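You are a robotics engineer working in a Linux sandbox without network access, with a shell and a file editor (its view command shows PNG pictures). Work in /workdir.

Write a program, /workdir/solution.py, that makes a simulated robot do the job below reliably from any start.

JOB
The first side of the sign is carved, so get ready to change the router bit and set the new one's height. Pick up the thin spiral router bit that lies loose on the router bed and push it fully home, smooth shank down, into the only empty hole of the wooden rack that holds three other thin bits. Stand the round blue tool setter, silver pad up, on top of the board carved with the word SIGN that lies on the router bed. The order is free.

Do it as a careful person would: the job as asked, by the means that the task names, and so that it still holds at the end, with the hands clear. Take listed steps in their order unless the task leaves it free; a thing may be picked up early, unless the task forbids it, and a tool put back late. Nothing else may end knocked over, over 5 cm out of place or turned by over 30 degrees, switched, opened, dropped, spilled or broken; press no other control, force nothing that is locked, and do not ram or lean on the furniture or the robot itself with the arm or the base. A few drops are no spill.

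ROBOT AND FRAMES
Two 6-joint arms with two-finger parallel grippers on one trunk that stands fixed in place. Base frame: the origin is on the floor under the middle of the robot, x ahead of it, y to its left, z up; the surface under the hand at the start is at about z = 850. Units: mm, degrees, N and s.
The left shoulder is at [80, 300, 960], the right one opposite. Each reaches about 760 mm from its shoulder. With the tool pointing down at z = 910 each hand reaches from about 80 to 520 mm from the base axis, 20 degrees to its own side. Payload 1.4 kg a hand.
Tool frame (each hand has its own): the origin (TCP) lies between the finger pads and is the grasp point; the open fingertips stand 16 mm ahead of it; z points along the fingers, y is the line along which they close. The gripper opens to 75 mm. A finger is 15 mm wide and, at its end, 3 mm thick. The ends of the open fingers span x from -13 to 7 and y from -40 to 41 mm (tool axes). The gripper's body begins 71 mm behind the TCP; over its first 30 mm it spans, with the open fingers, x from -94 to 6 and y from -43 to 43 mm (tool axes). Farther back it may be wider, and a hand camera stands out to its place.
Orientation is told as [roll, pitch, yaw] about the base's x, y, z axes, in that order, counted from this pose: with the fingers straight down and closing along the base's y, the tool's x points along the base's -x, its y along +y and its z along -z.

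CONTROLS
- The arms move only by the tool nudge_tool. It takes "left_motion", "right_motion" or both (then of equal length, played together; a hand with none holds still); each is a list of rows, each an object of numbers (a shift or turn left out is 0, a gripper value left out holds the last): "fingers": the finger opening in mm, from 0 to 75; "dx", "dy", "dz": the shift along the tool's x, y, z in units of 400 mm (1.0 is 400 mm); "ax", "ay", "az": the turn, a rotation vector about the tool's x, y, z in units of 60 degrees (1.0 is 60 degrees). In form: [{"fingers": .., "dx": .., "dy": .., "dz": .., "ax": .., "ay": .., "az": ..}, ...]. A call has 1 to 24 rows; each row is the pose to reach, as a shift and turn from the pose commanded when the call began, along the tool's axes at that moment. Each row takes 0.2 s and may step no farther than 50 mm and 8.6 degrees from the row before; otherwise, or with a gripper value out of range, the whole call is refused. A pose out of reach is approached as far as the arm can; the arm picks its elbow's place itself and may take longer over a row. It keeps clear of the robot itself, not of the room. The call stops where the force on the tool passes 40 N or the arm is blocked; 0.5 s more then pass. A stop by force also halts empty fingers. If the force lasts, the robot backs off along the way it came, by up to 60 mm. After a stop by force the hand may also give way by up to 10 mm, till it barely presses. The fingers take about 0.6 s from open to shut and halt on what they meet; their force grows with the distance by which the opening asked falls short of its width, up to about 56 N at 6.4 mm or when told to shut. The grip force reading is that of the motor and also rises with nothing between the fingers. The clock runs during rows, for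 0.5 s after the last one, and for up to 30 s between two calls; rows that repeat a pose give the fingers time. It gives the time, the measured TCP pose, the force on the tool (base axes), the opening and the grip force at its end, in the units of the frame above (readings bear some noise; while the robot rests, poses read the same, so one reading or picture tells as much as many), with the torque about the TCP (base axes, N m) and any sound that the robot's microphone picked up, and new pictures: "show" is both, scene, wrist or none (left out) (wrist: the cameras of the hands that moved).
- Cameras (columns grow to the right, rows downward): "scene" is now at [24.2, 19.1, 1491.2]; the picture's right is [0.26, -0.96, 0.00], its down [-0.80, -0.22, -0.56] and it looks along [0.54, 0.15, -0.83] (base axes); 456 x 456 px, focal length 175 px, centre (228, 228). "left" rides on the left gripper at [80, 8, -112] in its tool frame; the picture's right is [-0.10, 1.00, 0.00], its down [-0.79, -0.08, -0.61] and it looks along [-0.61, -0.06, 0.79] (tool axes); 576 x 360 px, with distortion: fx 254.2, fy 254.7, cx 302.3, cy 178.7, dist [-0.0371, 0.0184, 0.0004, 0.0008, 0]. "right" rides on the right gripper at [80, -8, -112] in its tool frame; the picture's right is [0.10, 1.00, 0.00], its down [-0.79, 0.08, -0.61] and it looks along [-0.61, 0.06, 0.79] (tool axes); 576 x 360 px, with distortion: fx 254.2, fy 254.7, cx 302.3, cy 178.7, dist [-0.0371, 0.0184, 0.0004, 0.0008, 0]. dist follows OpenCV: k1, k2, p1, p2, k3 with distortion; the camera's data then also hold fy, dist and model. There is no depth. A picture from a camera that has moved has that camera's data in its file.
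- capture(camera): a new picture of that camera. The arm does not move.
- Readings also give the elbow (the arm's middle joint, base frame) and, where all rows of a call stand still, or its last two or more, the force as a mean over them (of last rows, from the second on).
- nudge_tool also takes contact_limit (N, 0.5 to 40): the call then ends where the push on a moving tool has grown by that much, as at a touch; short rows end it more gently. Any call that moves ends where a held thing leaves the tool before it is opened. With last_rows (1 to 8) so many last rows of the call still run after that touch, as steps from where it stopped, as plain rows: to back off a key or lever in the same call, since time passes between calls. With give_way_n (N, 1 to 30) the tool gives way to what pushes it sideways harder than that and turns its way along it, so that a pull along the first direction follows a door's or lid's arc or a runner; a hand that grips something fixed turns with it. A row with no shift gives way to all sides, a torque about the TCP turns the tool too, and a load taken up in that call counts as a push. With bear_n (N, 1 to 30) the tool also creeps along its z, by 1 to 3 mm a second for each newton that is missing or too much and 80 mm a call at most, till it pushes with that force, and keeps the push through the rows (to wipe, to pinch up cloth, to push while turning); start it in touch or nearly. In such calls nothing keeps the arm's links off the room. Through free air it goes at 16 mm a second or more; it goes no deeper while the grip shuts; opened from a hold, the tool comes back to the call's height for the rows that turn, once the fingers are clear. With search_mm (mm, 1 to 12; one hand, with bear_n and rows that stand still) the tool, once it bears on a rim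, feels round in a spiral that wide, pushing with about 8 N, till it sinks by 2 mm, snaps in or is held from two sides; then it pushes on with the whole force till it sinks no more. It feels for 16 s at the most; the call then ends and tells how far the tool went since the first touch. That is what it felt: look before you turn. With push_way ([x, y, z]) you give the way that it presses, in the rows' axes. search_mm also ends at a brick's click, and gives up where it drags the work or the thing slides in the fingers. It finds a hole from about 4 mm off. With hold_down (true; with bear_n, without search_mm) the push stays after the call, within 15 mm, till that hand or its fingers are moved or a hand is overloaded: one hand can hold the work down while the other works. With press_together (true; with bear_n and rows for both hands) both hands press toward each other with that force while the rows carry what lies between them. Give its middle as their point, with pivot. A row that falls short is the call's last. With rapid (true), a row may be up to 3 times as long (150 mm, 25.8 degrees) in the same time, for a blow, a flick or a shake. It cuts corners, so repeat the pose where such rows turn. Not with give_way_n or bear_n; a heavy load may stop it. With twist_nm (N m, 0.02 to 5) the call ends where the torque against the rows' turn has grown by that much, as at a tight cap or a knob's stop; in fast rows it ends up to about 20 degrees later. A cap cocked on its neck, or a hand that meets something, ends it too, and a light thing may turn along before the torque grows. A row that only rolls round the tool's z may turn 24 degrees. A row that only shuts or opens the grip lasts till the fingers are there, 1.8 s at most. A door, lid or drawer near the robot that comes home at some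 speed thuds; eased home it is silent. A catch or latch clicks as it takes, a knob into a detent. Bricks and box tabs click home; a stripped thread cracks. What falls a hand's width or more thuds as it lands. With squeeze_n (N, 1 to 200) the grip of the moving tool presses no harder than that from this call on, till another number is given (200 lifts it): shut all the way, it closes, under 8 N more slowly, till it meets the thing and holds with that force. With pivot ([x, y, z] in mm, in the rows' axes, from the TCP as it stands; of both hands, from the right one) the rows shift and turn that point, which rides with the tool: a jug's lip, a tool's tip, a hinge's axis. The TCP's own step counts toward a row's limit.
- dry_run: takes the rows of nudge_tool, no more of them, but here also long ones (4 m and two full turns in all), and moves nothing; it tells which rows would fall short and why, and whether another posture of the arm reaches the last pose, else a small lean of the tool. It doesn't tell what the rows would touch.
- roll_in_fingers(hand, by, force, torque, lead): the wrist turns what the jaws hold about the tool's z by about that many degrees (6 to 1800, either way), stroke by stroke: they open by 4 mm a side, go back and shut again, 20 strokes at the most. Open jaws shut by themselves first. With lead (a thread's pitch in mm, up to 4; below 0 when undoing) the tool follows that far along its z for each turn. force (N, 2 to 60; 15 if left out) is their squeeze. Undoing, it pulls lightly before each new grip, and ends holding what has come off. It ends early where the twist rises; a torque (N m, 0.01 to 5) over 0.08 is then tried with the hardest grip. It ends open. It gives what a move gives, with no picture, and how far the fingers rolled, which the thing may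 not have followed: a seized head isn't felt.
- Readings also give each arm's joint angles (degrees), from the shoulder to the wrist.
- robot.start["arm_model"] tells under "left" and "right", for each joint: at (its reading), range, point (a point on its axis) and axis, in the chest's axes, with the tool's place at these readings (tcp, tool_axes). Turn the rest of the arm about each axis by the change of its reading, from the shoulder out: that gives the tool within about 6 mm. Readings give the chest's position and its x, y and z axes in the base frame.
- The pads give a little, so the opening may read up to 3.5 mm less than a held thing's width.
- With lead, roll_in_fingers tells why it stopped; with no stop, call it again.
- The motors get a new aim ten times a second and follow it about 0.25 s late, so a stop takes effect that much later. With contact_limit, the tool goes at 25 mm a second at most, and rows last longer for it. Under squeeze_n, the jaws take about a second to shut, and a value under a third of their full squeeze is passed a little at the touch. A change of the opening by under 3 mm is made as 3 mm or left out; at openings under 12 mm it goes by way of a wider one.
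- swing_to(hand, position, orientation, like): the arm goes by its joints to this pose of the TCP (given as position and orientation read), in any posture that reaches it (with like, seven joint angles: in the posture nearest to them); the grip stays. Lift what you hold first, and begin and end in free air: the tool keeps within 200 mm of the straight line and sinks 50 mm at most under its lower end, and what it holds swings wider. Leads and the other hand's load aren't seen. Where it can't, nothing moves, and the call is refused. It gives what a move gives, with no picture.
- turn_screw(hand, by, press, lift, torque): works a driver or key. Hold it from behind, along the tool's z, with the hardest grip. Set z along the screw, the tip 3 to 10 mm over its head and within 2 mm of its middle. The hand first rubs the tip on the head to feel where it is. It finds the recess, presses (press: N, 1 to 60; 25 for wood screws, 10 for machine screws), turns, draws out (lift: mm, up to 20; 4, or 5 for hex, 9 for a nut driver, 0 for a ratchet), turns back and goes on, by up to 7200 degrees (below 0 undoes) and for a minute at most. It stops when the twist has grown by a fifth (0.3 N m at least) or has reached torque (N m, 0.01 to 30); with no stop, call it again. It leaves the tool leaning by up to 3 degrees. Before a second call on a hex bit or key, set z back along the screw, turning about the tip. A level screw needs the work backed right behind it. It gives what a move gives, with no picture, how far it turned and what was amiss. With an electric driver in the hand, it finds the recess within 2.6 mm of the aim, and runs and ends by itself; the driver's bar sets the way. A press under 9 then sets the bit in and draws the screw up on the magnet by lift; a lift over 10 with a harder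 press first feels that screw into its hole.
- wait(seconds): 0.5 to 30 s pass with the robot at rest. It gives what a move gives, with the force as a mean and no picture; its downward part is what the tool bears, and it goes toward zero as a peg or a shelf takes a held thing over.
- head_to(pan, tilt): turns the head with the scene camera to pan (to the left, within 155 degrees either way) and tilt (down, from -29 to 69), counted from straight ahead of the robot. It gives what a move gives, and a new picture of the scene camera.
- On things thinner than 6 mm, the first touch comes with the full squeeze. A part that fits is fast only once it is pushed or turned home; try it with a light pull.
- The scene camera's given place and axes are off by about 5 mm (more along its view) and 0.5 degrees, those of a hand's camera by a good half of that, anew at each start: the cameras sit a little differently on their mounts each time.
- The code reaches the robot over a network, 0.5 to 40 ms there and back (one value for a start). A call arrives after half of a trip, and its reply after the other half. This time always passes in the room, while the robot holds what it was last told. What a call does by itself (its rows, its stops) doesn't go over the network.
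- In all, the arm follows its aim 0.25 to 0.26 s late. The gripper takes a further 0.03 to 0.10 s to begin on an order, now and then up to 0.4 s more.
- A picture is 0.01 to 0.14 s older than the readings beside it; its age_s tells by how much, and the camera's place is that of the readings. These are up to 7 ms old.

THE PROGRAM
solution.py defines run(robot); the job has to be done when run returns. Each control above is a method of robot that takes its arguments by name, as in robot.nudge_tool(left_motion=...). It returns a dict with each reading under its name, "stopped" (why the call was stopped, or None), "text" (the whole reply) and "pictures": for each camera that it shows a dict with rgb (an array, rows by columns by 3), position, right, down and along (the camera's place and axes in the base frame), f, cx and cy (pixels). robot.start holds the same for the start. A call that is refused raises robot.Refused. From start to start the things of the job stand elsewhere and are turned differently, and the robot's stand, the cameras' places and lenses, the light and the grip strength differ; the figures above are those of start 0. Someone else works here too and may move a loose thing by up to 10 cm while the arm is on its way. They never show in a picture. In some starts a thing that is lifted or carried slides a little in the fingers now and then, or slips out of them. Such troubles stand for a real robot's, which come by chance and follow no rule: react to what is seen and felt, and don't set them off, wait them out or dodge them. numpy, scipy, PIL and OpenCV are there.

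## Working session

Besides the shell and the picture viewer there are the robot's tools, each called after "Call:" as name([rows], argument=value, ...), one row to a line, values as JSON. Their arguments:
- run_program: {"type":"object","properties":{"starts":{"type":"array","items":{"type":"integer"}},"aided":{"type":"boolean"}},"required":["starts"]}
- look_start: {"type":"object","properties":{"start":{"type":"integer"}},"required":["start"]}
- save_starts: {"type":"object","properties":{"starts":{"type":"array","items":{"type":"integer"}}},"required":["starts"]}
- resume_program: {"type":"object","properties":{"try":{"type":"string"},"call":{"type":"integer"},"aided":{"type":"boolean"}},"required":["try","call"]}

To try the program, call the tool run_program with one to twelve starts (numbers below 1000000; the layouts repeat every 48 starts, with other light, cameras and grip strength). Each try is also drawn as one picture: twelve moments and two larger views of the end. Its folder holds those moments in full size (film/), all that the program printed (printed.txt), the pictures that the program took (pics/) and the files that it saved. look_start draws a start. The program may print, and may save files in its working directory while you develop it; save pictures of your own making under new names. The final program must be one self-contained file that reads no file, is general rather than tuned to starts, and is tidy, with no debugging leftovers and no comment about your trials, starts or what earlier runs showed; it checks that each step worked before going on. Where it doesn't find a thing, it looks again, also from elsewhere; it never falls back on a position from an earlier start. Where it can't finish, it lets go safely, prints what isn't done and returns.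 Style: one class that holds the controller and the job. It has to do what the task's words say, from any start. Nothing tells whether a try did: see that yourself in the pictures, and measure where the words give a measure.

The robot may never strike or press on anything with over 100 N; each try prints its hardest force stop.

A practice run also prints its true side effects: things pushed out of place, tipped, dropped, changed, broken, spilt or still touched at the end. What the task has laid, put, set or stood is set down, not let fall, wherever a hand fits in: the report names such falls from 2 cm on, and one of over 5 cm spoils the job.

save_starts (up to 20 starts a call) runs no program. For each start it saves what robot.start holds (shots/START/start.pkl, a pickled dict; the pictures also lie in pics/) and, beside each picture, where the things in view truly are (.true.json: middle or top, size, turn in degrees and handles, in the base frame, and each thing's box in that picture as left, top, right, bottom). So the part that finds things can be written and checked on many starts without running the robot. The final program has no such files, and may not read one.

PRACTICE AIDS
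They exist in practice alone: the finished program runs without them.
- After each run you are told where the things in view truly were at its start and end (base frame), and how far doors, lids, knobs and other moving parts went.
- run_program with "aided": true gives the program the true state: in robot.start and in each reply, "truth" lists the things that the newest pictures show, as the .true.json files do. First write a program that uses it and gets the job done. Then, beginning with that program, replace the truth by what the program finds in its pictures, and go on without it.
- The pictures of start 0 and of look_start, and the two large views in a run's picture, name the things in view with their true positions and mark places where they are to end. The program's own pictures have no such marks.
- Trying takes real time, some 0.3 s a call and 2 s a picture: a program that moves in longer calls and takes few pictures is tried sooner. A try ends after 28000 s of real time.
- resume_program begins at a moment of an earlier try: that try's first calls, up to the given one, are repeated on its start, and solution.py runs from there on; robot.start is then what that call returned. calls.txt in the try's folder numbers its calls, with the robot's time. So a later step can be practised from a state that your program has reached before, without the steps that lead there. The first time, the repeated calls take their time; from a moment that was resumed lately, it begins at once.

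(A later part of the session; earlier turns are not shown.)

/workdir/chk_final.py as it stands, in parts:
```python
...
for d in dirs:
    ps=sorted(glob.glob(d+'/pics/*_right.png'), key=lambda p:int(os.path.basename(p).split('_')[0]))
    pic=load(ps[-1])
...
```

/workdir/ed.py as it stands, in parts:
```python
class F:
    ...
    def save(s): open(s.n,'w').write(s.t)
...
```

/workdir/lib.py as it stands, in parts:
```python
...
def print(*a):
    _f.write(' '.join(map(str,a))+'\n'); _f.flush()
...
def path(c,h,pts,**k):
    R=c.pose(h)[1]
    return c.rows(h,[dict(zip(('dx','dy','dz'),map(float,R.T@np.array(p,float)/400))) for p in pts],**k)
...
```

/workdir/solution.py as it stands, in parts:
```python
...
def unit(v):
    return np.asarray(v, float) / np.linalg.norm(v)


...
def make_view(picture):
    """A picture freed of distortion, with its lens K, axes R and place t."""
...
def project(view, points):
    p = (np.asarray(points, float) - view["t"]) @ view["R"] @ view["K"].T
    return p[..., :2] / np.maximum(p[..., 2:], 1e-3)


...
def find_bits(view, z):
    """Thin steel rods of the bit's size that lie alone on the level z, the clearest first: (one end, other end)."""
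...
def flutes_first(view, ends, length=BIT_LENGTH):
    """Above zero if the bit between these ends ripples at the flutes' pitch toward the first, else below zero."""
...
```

View /workdir/chk_a1.png

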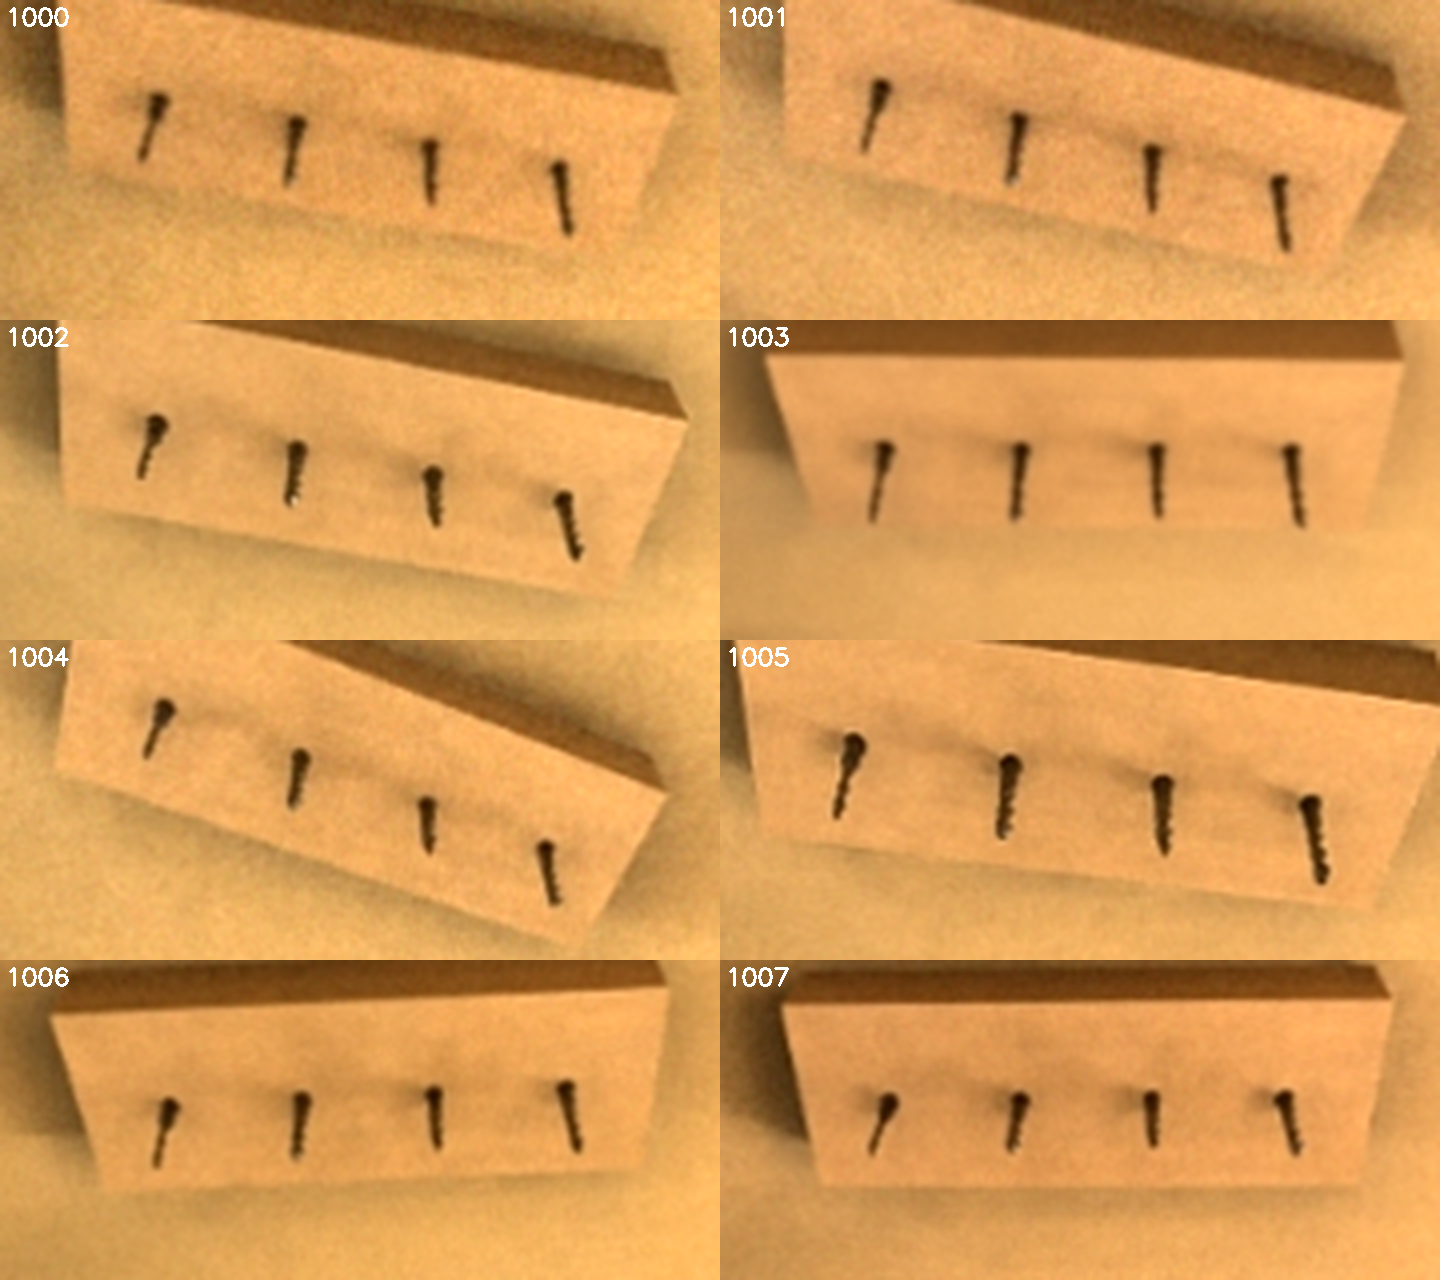

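View /workdir/chk_a2.png

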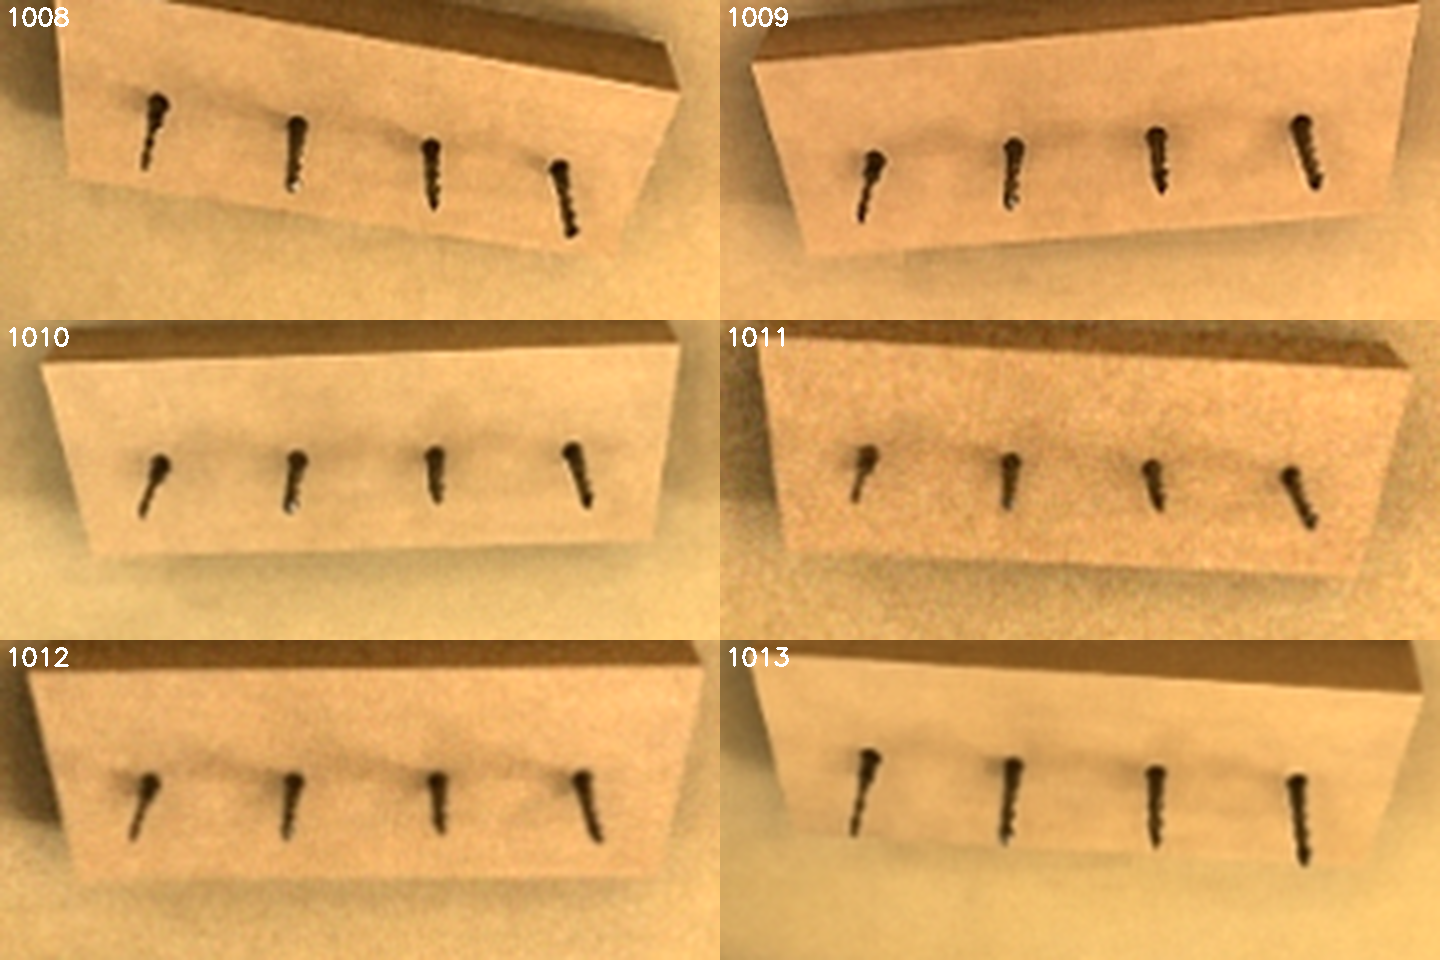

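```bash
cd /workdir; cat > sheet.py <<'E'
import sys, glob, os
import numpy as np, cv2
from PIL import Image
d=sys.argv[1]
times={int(l.split()[0]):l.split()[1] for l in open(d+'/calls.txt') if l[0].isdigit()}
ps=sorted(glob.glob(d+'/pics/*.png'), key=lambda p:int(os.path.basename(p).split('_')[0]))
ps=[p for p in ps if not os.path.basename(p).startswith('000')]
tiles=[]
for p in ps:
    im=np.array(Image.open(p).convert('RGB')).astype(np.float32)
    im=(im/np.percentile(im,98)*255).clip(0,255).astype(np.uint8)
    if 'scene' in p: im=im[40:280,40:424]
    else: im=im[0:240,96:480]
    im=cv2.resize(im,(256,160),interpolation=cv2.INTER_AREA)
    cv2.putText(im,os.path.basename(p)[:-4],(3,155),0,0.45,(0,255,0),1)
    tiles.append(im)
n=7
while len(tiles)%n: tiles.append(np.zeros_like(tiles[0]))
Image.fromarray(np.vstack([np.hstack(tiles[i:i+n]) for i in range(0,len(tiles),n)])).save(sys.argv[2])
E
for s in 1003 1004 1005 1006 1007 1010; do python3 sheet.py runs/052_start$s sheet_$s.png; done
for d in runs/051_* runs/052_*; do echo "$d: $(ls $d/pics/*.png | xargs -n1 basename | sort -n | grep -v '^000' | sed 's/_left.png/L/;s/_right.png/R/;s/_scene.png/S/' | tr '\n' ' ')"; done
```

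```text
runs/051_start1000: 010S 013L 018L 023L 027L 031L 034L 058L 085L 090S 094R 100R 104R 108R 124R 147R 154R 156R 166R 168R 180R 182R 202R 219R 226R 228R 231R 262R 298R 307R 311L 
runs/051_start1001: 010S 013L 018L 023L 026L 053L 062S 065L 070L 074L 095L 127L 132S 136R 140R 146R 149R 154R 171R 195R 202R 204R 214R 216R 235R 242R 244R 246R 277R 299R 334R 343R 347L 
runs/052_start1002: 010S 013L 018L 021L 039L 070L 075S 079R 085R 088R 093R 112R 137R 144R 146R 155R 157R 174R 178R 185R 187R 189R 222R 257R 266R 271L 
runs/052_start1003: 010S 013L 018L 022L 043L 069L 074S 078R 084R 088R 091R 096R 114R 143R 150R 152R 163R 166R 185R 204R 211R 214R 216R 248R 264R 286R 309R 330R 351R 376R 391R 428R 436R 440L 
runs/052_start1004: 010S 013L 018L 023L 028L 031L 052L 087L 092S 096R 102R 105R 110R 125R 148R 174R 199R 206R 211R 215R 219R 223R 237R 261R 267R 270R 279R 281R 287R 289R 298R 300R 316R 323R 325R 327R 353R 374R 408R 416R 421L 
runs/052_start1005: 010S 013L 018L 023L 026L 044L 073L 078S 082R 087R 093R 096R 100R 104R 128R 149R 156R 158R 169R 171R 190R 197R 200R 202R 222R 237R 262R 285R 306R 325R 344R 363R 383R 403R 421R 442R 460R 474R 496R 516R 538R 559R 594R 602R 606L 
runs/052_start1006: 010S 013L 018L 022L 039L 067L 072S 076R 082R 086R 091R 104R 128R 135R 138R 149R 151R 157R 159R 169R 171R 189R 207R 210R 217R 219R 221R 254R 274R 294R 313R 333R 353R 374R 395R 412R 432R 451R 472R 492R 512R 530R 547R 569R 605R 612R 616L 
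runs/052_start1007: 010S 013L 018L 022L 038L 065L 070S 074R 079R 085R 088R 091R 096R 112R 136R 143R 145R 155R 158R 175R 183R 185R 187R 215R 237R 259R 280R 301R 320R 341R 362R 383R 411R 432R 452R 474R 501R 522R 541R 561R 591R 599R 603L 
runs/052_start1008: 010S 013L 018L 023L 027L 044L 054S 057L 062L 066L 083L 111L 116S 120R 124R 130R 133R 137R 142R 161R 168R 170R 180R 182R 202R 205R 212R 215R 217R 250R 270R 286R 307R 340R 348R 352L 
runs/052_start1009: 010S 013L 018L 022L 037L 068L 073S 077R 082R 088R 092R 096R 100R 121R 145R 152R 154R 164R 167R 183R 187R 203R 210R 213R 215R 237R 260R 293R 302R 306L 
runs/052_start1010: 010S 013L 018L 023L 026L 045L 055S 058L 063L 067L 070L 091L 101S 104L 109L 112L 162L 198L 201L 221L 248L 252S 255R 261R 264R 268R 283R 305R 312R 314R 325R 327R 344R 360R 366R 368R 370R 402R 424R 443R 478R 487R 491L 
runs/052_start1011: 010S 013L 018L 023L 028L 032L 036L 039L 062L 107L 112S 116R 122R 125R 128R 134R 153R 160R 163R 175R 177R 181R 198R 215R 231R 238R 240R 243R 268R 289R 307R 341R 348R 353L 
runs/052_start1012: 010S 013L 018L 022L 025L 045L 049L 071L 099L 104S 108R 113R 119R 123R 127R 131R 150R 157R 160R 169R 171R 189R 205R 209R 216R 218R 220R 243R 263R 285R 318R 326R 331L 
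runs/052_start1013: 010S 013L 018L 022L 025L 046L 072L 077S 081R 086R 092R 095R 100R 121R 148R 155R 157R 168R 170R 190R 198R 200R 202R 238R 254R 292R 301R 306L 
```

View /workdir/sheet_1010.png

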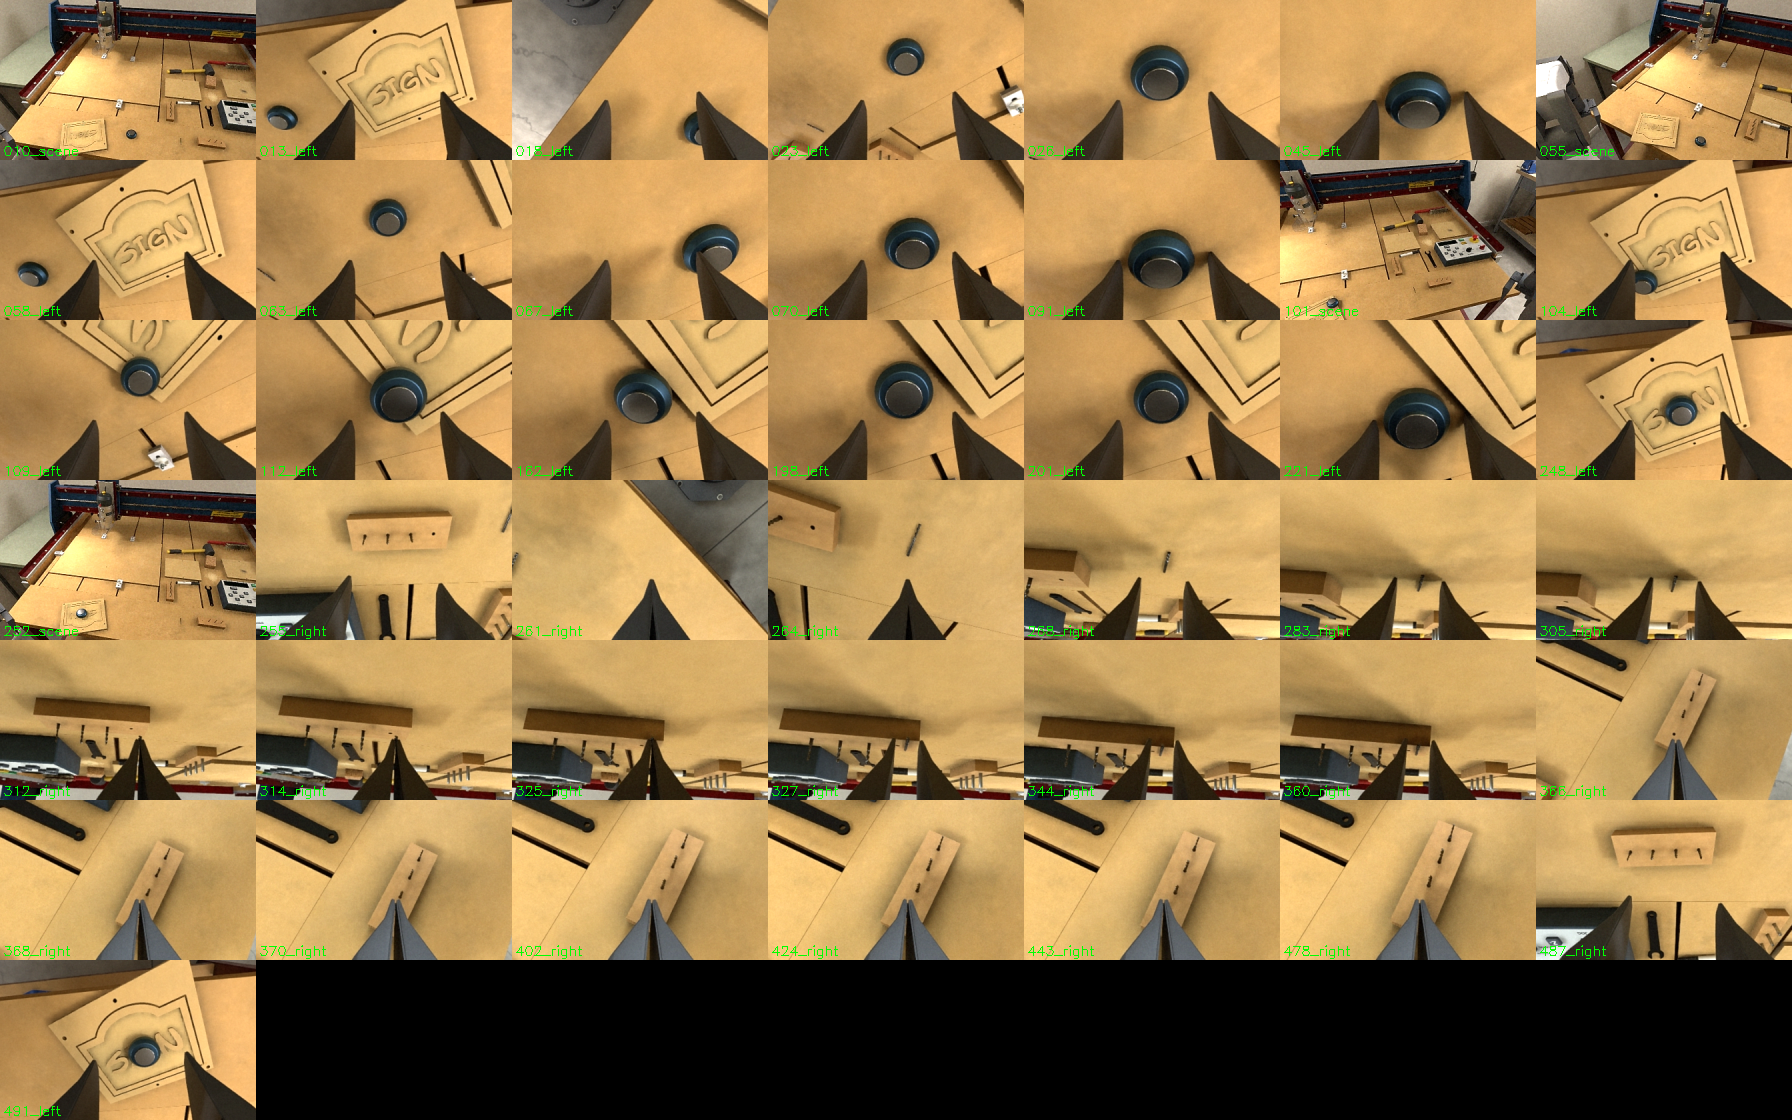

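View /workdir/sheet_1006.png

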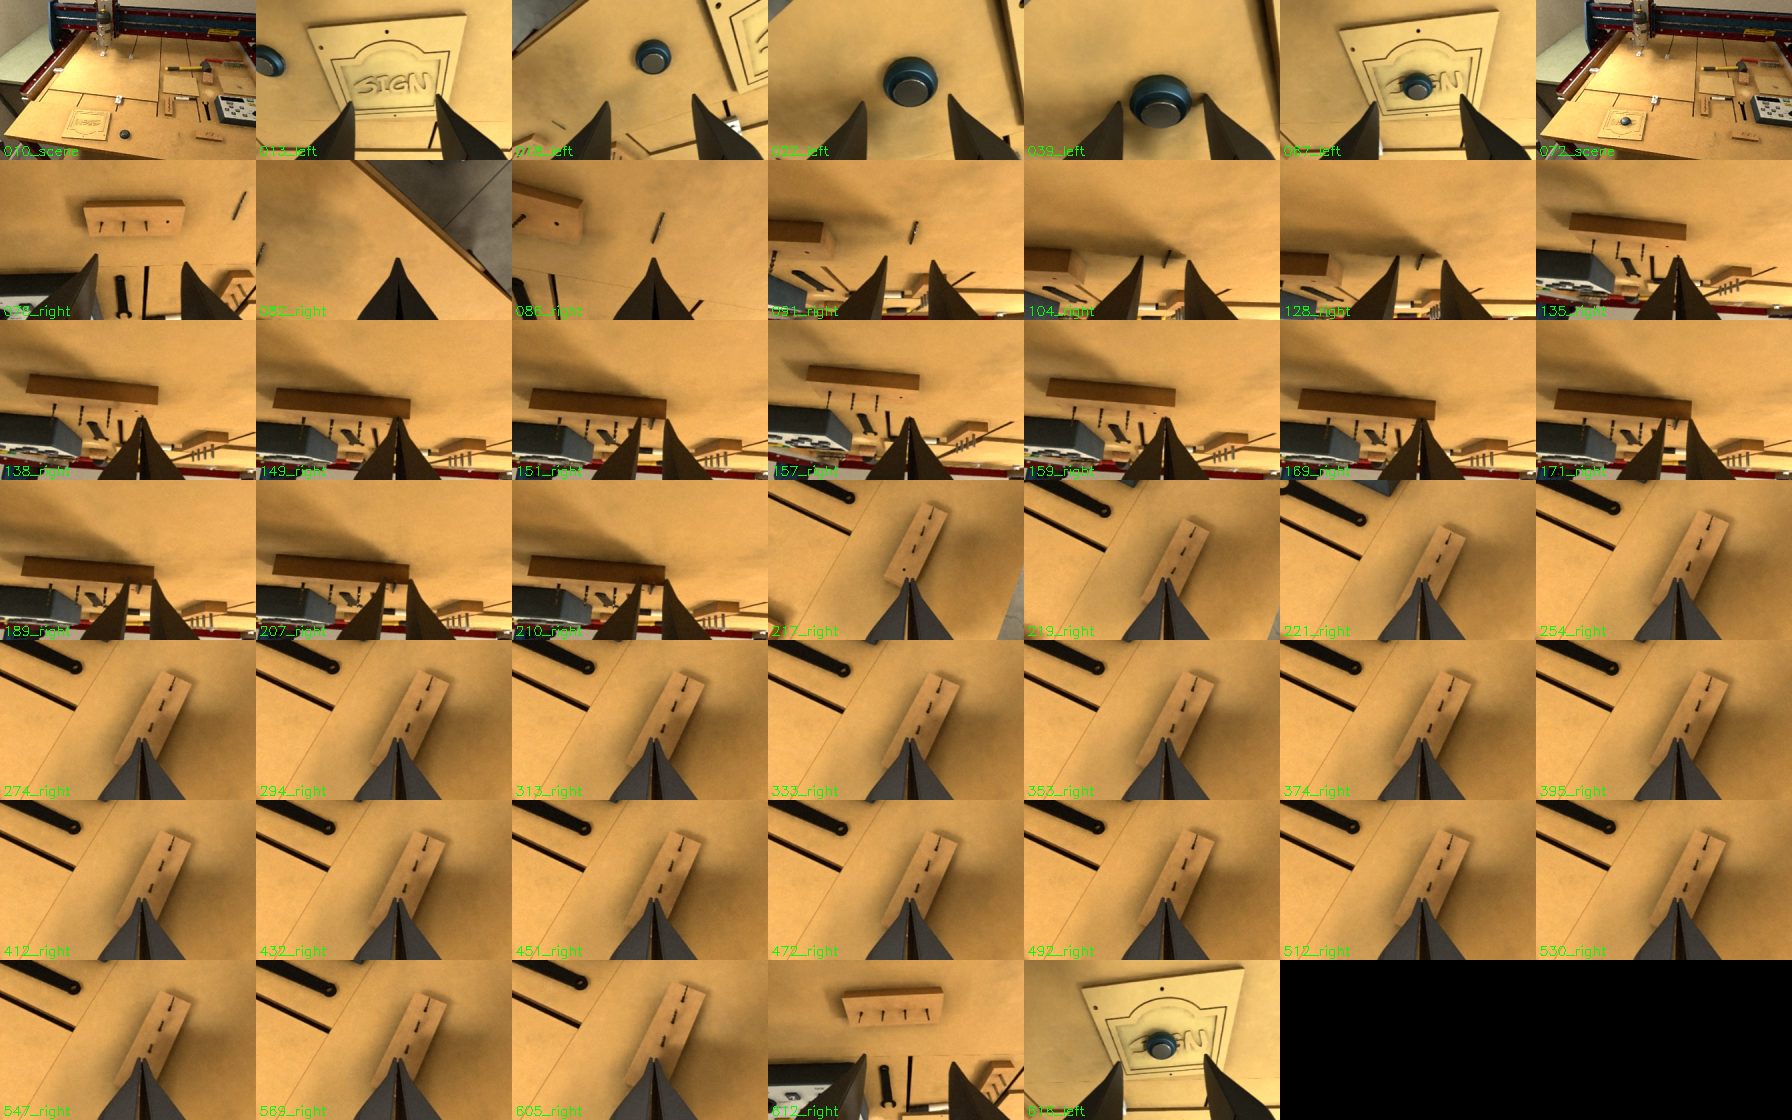

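```bash
cd /workdir; cat > chk_end.py <<'E'
# For each try: the last view from above of the loose bit before it was pinched, and the first view of the pinch.
import sys, glob, json, os
import numpy as np, cv2
from PIL import Image
import solution as S
def load(p):
    d=json.load(open(p[:-4]+'.json')); d['rgb']=np.array(Image.open(p).convert('RGB')); return d
dirs=sorted(sum([glob.glob('runs/%s_*'%a) for a in sys.argv[2:]],[]))
tiles=[]
for d in dirs:
    ps=sorted(glob.glob(d+'/pics/*_right.png'), key=lambda p:int(os.path.basename(p).split('_')[0]))
    seen=[]; pinch=None
    for p in ps[1:]:
        v=S.make_view(load(p))
        steep=-v['R'][2,2]
        if v['t'][2]<935 and seen:   # the camera is low: the hand leans to pinch
            pinch=v; break
        bits=[e for e in S.find_bits(v,S.BED) if np.linalg.norm(S.project(v,e.mean(0))-[302,110])<90]
        if bits: seen.append((np.linalg.norm(bits[0].mean(0)-v['t']),v,bits[0],p))
    if pinch is None: print(d,'?'); continue
    _,v,e,p=min([s for s in seen if np.linalg.norm(s[2].mean(0)-seen[-1][2].mean(0))<30 and -S.unit(s[2].mean(0)-s[1]['t'])[2]>0.55] or seen,key=lambda s:s[0])
    if np.linalg.norm(e[0]-pinch['t'])>np.linalg.norm(e[1]-pinch['t']): e=e[::-1]
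    a,b=S.project(v,e); w=S.unit(b-a); n=np.array([-w[1],w[0]]); L=np.linalg.norm(b-a)
    s,t=np.meshgrid(np.linspace(-0.12,1.12,440),np.linspace(-0.16,0.16,114))
    uv=(a+L*(s[...,None]*w+t[...,None]*n)).astype(np.float32)
    im=cv2.remap(v['rgb'],uv,None,cv2.INTER_LANCZOS4)
    im=((im/np.percentile(im,99)).clip(0,1)**0.75*255).astype(np.uint8)
    cv2.putText(im,d[-4:]+' '+os.path.basename(p)[:3]+'  <- end toward the hand',(4,16),0,0.5,(0,0,0),1)
    tiles.append(im)
while len(tiles)%3: tiles.append(np.zeros_like(tiles[0]))
Image.fromarray(np.vstack([np.hstack(tiles[i:i+3]) for i in range(0,len(tiles),3)])).save(sys.argv[1])
E
python3 chk_end.py chk_b.png 051 052
```

```text
(no output)
```

View /workdir/chk_b.png

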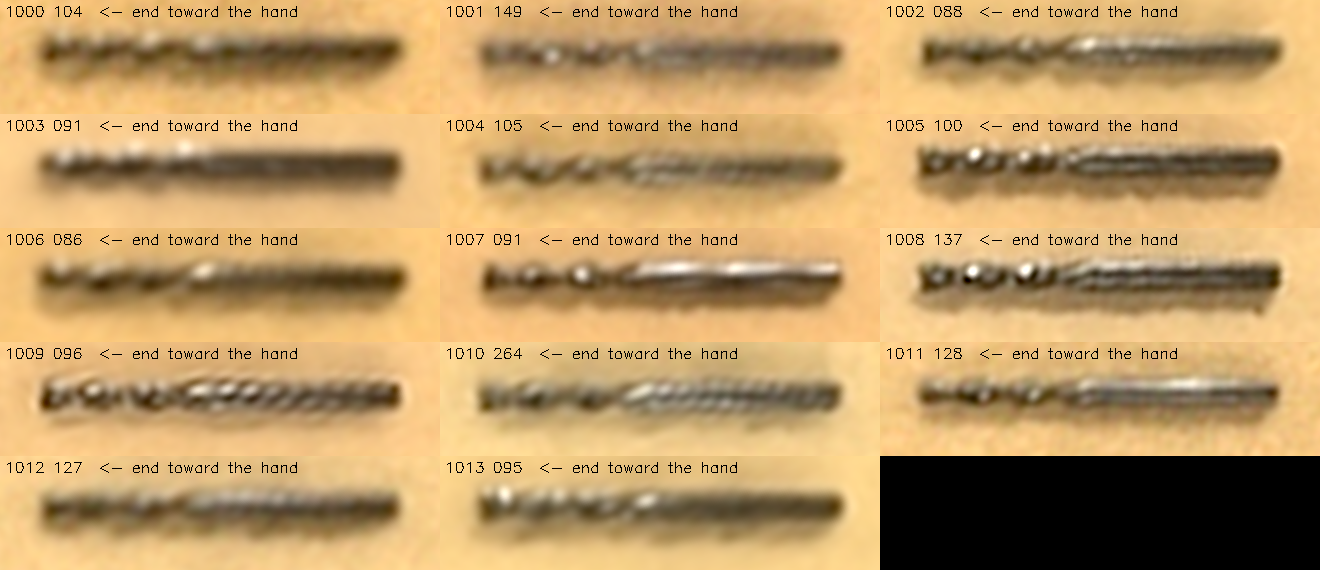

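```bash
cd /workdir; python3 - <<'E'
import numpy as np, cv2
from PIL import Image
rows=[('052_start1004',['105_right','125_right','148_right','174_right','199_right','206_right','211_right']),
      ('052_start1004',['215_right','219_right','223_right','237_right','261_right','267_right','416_right']),
      ('051_start1001',['010_scene','026_left','053_left','062_scene','070_left','095_left','127_left']),
      ('052_start1008',['010_scene','027_left','044_left','054_scene','062_left','083_left','111_left'])]
out=[]
for d,ns in rows:
    t=[]
    for n in ns:
        im=np.array(Image.open('runs/%s/pics/%s.png'%(d,n)).convert('RGB')).astype(np.float32)
        im=(im/np.percentile(im,98)*255).clip(0,255).astype(np.uint8)
        im=im[120:300,84:372] if 'scene' in n else im[0:240,96:480]
        im=cv2.resize(im,(272,170),interpolation=cv2.INTER_AREA)
        cv2.putText(im,d[-4:]+' '+n,(3,165),0,0.45,(0,255,0),1); t.append(im)
    out.append(np.hstack(t))
Image.fromarray(np.vstack(out)).save('chk_c.png')
E
sed -n '44,56p' runs/052_start1008/calls.txt | tr '\n' ';'; echo; sed -n '53,63p' runs/051_start1001/calls.txt | tr '\n' ';'; echo; sed -n '197,207p' runs/052_start1004/calls.txt | tr '\n' ';'
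```

```text
44 59.1 s nudge_tool;45 60.4 s head_to;46 63.6 s nudge_tool;47 64.3 s nudge_tool;48 64.4 s capture;49 68.1 s nudge_tool;50 70.4 s nudge_tool;51 71.2 s nudge_tool;52 71.2 s capture;53 72.8 s nudge_tool;54 73.5 s nudge_tool;55 73.6 s capture;56 74.6 s nudge_tool;
53 65.9 s nudge_tool;54 66.7 s nudge_tool;55 66.7 s capture;56 69.8 s nudge_tool;57 72.8 s nudge_tool;58 73.5 s nudge_tool;59 73.5 s capture;60 75.1 s nudge_tool;61 75.8 s nudge_tool;62 75.8 s capture;63 76.8 s nudge_tool;
197 216.7 s nudge_tool;198 217.7 s nudge_tool;199 218.6 s nudge_tool;200 219.6 s nudge_tool;201 220.5 s nudge_tool;202 221.4 s nudge_tool;203 222.4 s nudge_tool;204 223.3 s nudge_tool;205 224.3 s nudge_tool;206 225.2 s nudge_tool;207 225.3 s capture;
```

View /workdir/chk_c.png

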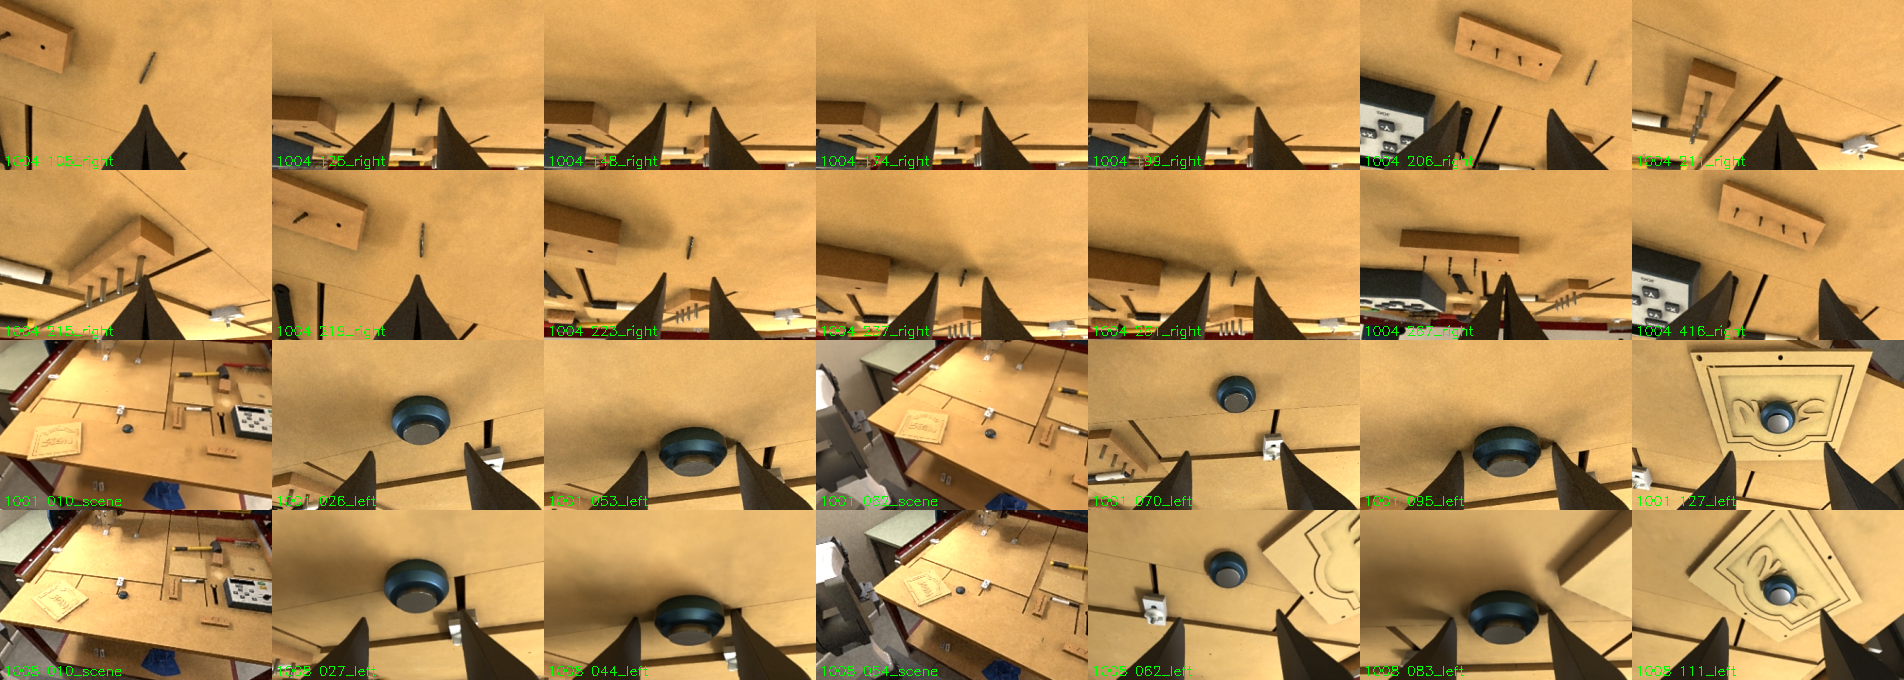

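```bash
cd /workdir; python3 - <<'E'
import json, numpy as np, cv2
from PIL import Image
import solution as S
np.set_printoptions(precision=1,suppress=True)
def load(p):
    d=json.load(open(p[:-4]+'.json')); d['rgb']=np.array(Image.open(p).convert('RGB')); return d
t=[]
for n in ('206','211','215','219'):
    pic=load('runs/052_start1004/pics/%s_right.png'%n); v=S.make_view(pic)
    im=(v['rgb']/np.percentile(v['rgb'],98)*255).clip(0,255).astype(np.uint8).copy()
    R=v['R']; 
    print(n,'camera',v['t'])
    for k,e in enumerate(S.find_bits(v,S.BED)):
        print('   ',k,e.mean(0),np.linalg.norm(e[1]-e[0]).round(1),'flutes',round(S.flutes_first(v,e),2), e[0])
        c=S.project(v,e.mean(0)).astype(int); cv2.circle(im,tuple(map(int,c)),34,(0,255,0),1); cv2.putText(im,str(k),(int(c[0])+30,int(c[1])-20),0,0.5,(0,255,0),1)
    t.append(im)
Image.fromarray(np.vstack([np.hstack(t[:2]),np.hstack(t[2:])])).save('chk_d.png')
E
```

```text
206 camera [ 399.5 -313.  1074.2]
    0 [ 469.1 -157.   851.6] 36.7 flutes 0.4 [ 452.2 -164.2  851.6]
211 camera [455.4 -93.2 972.8]
    0 [609.4 -67.8 851.6] 40.8 flutes 0.44 [611.6 -88.1 851.6]
215 camera [ 522.6 -168.2  955.1]
219 camera [ 402.7 -188.8 1031.4]
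    0 [ 480.4 -147.9  851.6] 37.3 flutes 1.07 [ 463.3 -155.4  851.6]
```

View /workdir/chk_d.png

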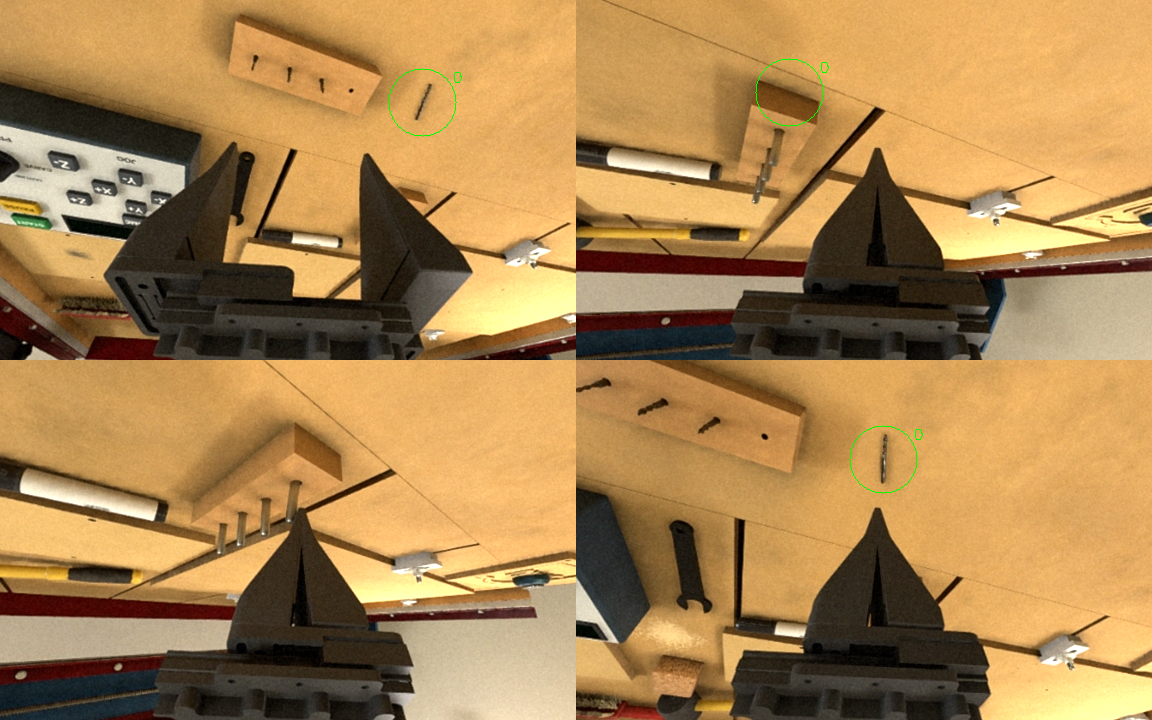

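```bash
cd /workdir; cat sm.py | head -30; for r in 039 040 043 047; do python3 sm.py $r 2>/dev/null | cut -c1-170; done; grep -n "def find_bits" -A32 src/b_vision.py | sed -n 10,18p; ls -d runs/* | wc -l; ls runs/*/pics/*_right.png | wc -l
```

```text
"""sm.py RUNPREFIX : summary of the bit part"""
import sys,re,glob,numpy as np
for d in sorted(glob.glob(f'runs/{sys.argv[1]}*'),key=lambda p:int(p.split('start')[1])):
    L=open(d+'/log.txt').read().split('\n'); out=[]; n=0
    def tr(l):
        m=re.search(r'bit\((-?\d+),(-?\d+),(\d+) yaw(-?\d+) tilt(\d+)',l); r=re.search(r'rack\((-?\d+),(-?\d+),\d+ yaw(-?\d+)',l)
        return [int(x) for x in m.groups()],[int(x) for x in r.groups()]
    fl=lambda l:[float(x) for x in re.findall(r'-?\d+\.?\d*',l)]
    for i,l in enumerate(L):
        if l.startswith('pinch off'): out.append('p')
        if l.startswith('rest off') and fl(l)[2]<8:
            b,r=tr(L[i+1]); out.append('rest %.1f/%d h%.1f/%d'%(-fl(l)[0],r[0]-20-b[0]+19,fl(l)[2],b[2]-870))
        if l.startswith('overhang'):
            b,r=tr(L[i-1]); f=fl(l); out.append('oh %.1f/%d tail %.1f,%.1f'%(f[0],r[0]-20-b[0]+19,f[1],f[3]))
        if l.startswith('slid'): out.append('slid %.1f,%.1f'%(fl(l)[0],fl(l)[2]))
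        if l.startswith('peck'): n+=1; last=l
        if 'landed' in l and fl(l)[2]<-3:
            a=fl(last.split('aim')[1])+[0,0]; f=fl(l); out.append('IN#%d at %.1f,%.1f h%.1f'%(n,a[0]+f[0]-a[5],a[1]+f[1]-a[6],a[4])); n=0
        if l.startswith('depth'): out.append('d%.1f (%.1f,%.1f)'%tuple(fl(l)[:3]))
        if l.startswith('TROUBLE'): out.append('!!'+l[8:]+(' #%d'%n if n else '')); n=0
        if l.startswith('height'): out.append(l)
        if 'end ft' in l: b,r=tr(l); out.append(f'{l.split()[0]} {b} {r}')
    print(d[5:],' | '.join(out))
039_start10 p | rest 12.6/12 h2.7/1 | oh 12.7/12 tail -8.7,1.3 | oh 10.1/12 tail 1.8,6.5 | slid 0.2,-0.8 | oh 10.5/11 tail 0.6,7.1 | slid 0.0,0.0 | IN#2 at 0.9,0.5 h-2.4 
039_start25 p | rest 12.5/10 h2.6/2 | oh 8.8/10 tail -5.0,1.5 | oh 8.6/10 tail 2.5,5.3 | oh 7.2/10 tail 2.8,5.6 | oh 8.3/9 tail -13.0,0.9 | oh 6.2/10 tail 3.7,5.9 | oh 8.
039_start27 p | rest 12.5/13 h3.0/3 | oh 12.5/13 tail -9.4,1.2 | oh 12.3/13 tail -1.0,4.8 | slid 0.1,-0.2 | IN#3 at -0.2,-0.7 h-3.0 | d16.3 (0.1,-0.1) | height 24.0 | [25
039_start28 p | p | rest 11.2/12 h0.9/2 | oh 11.3/12 tail -5.8,1.9 | oh 12.4/12 tail -2.3,6.7 | slid -0.1,-0.8 | oh 12.8/12 tail -1.7,7.7 | slid -0.1,-0.1 | IN#4 at -0.6,
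039_start30 !!a place is out of the left hand's reach | !!the left arm stopped: stopped in row 8 (left hand): the held thing left the tool; the commanded pose is now the 
039_start31 p | p | rest 12.6/13 h2.9/4 | oh 12.5/13 tail -7.2,0.9 | oh 13.1/13 tail -3.0,5.2 | slid -0.1,-0.4 | IN#5 at -0.5,0.4 h-0.5 | d16.6 (-0.0,0.1) | height 24.0 |
040_start32 p | rest 13.1/13 h2.5/2 | oh 12.1/13 tail -6.1,2.0 | oh 12.5/13 tail -2.9,5.2 | slid 0.0,-0.9 | oh 10.9/13 tail 1.0,6.2 | slid 0.0,-0.1 | IN#2 at 0.1,-0.0 h-8
040_start33 !!the left arm stopped: stopped in row 1 (left hand): the held thing left the tool; the commanded pose is now the measured one | p | rest 11.1/8 h2.6/2 | oh 8
040_start36 p | rest 12.1/12 h2.4/2 | oh 12.4/12 tail -9.0,3.2 | oh 13.6/12 tail -1.5,4.9 | slid 0.4,-0.5 | IN#2 at -0.1,0.3 h-1.1 | d16.4 (0.2,-0.7) | height 25.0 | [255
040_start37 !!the fingers didn't get round the setter | p | rest 12.7/15 h2.8/2 | oh 16.1/15 tail -10.3,2.4 | oh 14.2/15 tail -1.3,5.2 | slid -0.0,-0.1 | IN#2 at -0.5,0.1
040_start38 !!a place is out of the left hand's reach | !!the left arm stopped: stopped in row 5 (left hand): the held thing left the tool; the commanded pose is now the 
040_start39 !!the fingers didn't get round the setter | p | rest 13.1/11 h2.8/2 | oh 10.1/11 tail -4.0,2.0 | oh 10.7/11 tail -0.5,4.9 | slid -0.6,-1.1 | oh 11.2/11 tail -
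040_start40 !!the fingers didn't get round the setter | p | p | rest 11.5/13 h1.9/2 | oh 14.1/13 tail -9.6,1.9 | oh 13.5/13 tail 0.1,5.4 | slid -0.0,-0.1 | IN#10 at -0.0,
040_start41 !!the setter is not to be seen | !!the setter is not to be seen | !!a place is out of the left hand's reach | !!the setter is not to be seen | p | p | rest 12
043_start5 p | rest 11.8/14 h2.2/2 | oh 13.6/14 tail -9.7,1.6 | oh 14.3/14 tail -2.0,4.5 | slid 1.2,-0.2 | IN#4 at 0.9,0.2 h-1.0 | d16.7 (0.2,-0.6) | height 23.0 | [309s]
043_start19 p | p | rest 11.8/10 h2.3/4 | oh 9.5/10 tail -2.2,1.1 | slid 0.3,-0.4 | rest 11.5/12 h2.8/3 | oh 12.1/12 tail -2.6,1.1 | oh 12.2/12 tail -0.6,5.7 | slid 0.1,-
043_start34 p | p | rest 14.1/14 h2.9/2 | oh 14.7/14 tail -8.2,1.1 | oh 14.3/14 tail -3.6,5.6 | slid 0.2,0.2 | IN#1 at -0.2,-0.5 h16.7 | d17.6 (2.2,-1.3) | !!the bit didn
043_start42 p | p | rest 13.7/16 h2.0/2 | oh 15.7/16 tail -9.5,1.7 | oh 14.8/16 tail -2.4,5.7 | slid -0.2,-0.6 | oh 14.3/16 tail -1.6,6.1 | slid 0.5,-0.3 | IN#2 at 0.8,0.
043_start44 p | p | rest 11.5/12 h2.0/3 | oh 10.9/11 tail -5.0,1.4 | oh 10.0/11 tail -1.4,5.9 | slid 0.0,-1.2 | oh 11.1/11 tail -0.0,6.0 | slid 0.1,-0.8 | oh 10.9/11 tail
043_start45 p | p | rest 12.0/10 h2.2/2 | oh 11.0/10 tail -7.5,3.4 | oh 8.0/10 tail 4.5,5.1 | oh 10.8/10 tail -2.6,6.0 | slid -0.1,-1.1 | oh 9.9/10 tail 0.8,6.5 | slid 0.
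047_start48 !!the left arm stopped: stopped in row 7 (left hand): the held thing left the tool; the commanded pose is now the measured one | p | rest 12.9/14 h1.5/2 | oh 
047_start49 p | p | rest 10.2/10 h2.4/2 | rest 21.6/20 h4.0/2 | rest 13.8/13 h2.9/2 | oh 12.2/13 tail -5.8,1.2 | oh 12.3/13 tail -2.7,5.5 | slid 0.4,-0.7 | oh 13.3/12 tai
047_start50 !!the fingers didn't get round the setter | p | p | rest 13.9/11 h2.2/2 | oh 11.7/11 tail -5.1,0.5 | oh 10.6/11 tail 2.1,6.4 | slid -0.1,-1.1 | oh 8.8/11 tail
047_start51 p | p | rest 10.6/10 h2.7/1 | rest 19.0/18 h6.2/5 | rest 14.4/14 h3.6/2 | oh 11.5/14 tail -5.5,1.8 | oh 11.2/14 tail 1.6,4.2 | oh 13.4/14 tail -1.7,7.2 | slid
047_start52 p | rest 13.1/12 h1.9/2 | oh 11.0/12 tail -5.6,1.9 | oh 12.1/12 tail -0.0,5.5 | slid -0.2,-0.5 | IN#2 at 1.1,-0.3 h0.0 | d16.8 (0.0,-0.3) | height 25.0 | [282
047_start54 p | p | p | rest 13.1/10 h2.2/3 | oh 10.5/10 tail -5.4,2.6 | oh 10.4/10 tail -0.3,5.9 | slid -0.9,-1.1 | oh 9.5/10 tail 1.6,7.6 | slid -0.1,-0.1 | IN#12 at -0
047_start55 p | p | rest 12.3/14 h1.8/2 | oh 13.5/14 tail -9.1,2.3 | oh 14.0/14 tail -2.5,5.7 | slid 0.1,-0.1 | IN#2 at -0.8,-0.5 h0.0 | d16.3 (0.7,-0.6) | height 25.0 | 
047_start56 p | p | rest 14.2/14 h2.1/2 | oh 13.4/14 tail -7.3,2.3 | oh 11.9/14 tail -2.3,5.4 | slid 0.2,-0.1 | IN#2 at 1.9,1.4 h0.0 | d16.6 (0.1,-0.1) | height 24.0 | [2
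155-        strength = np.percentile(mark[blob > 0], 85)
156-        pixels = np.argwhere((blob > 0) & (mark > 0.5 * strength))[:, ::-1]
157-        rim = cv2.dilate(blob, np.ones((11, 11))) > cv2.dilate(blob, np.ones((7, 7)))
158-        bed = rim & view["wood"] & ~view["hidden"]
159-        if len(pixels) < 15 or blob[[1, -2]].any() or blob[:, [1, -2]].any() or bed.sum() < 0.7 * rim.sum():
160-            continue
161-        if abs(view["hue"][bed].mean() - np.median(view["hue"][view["wood"]])) > 0.032:
162-            continue
163-        middle = pixels.mean(0)
177
4716
```

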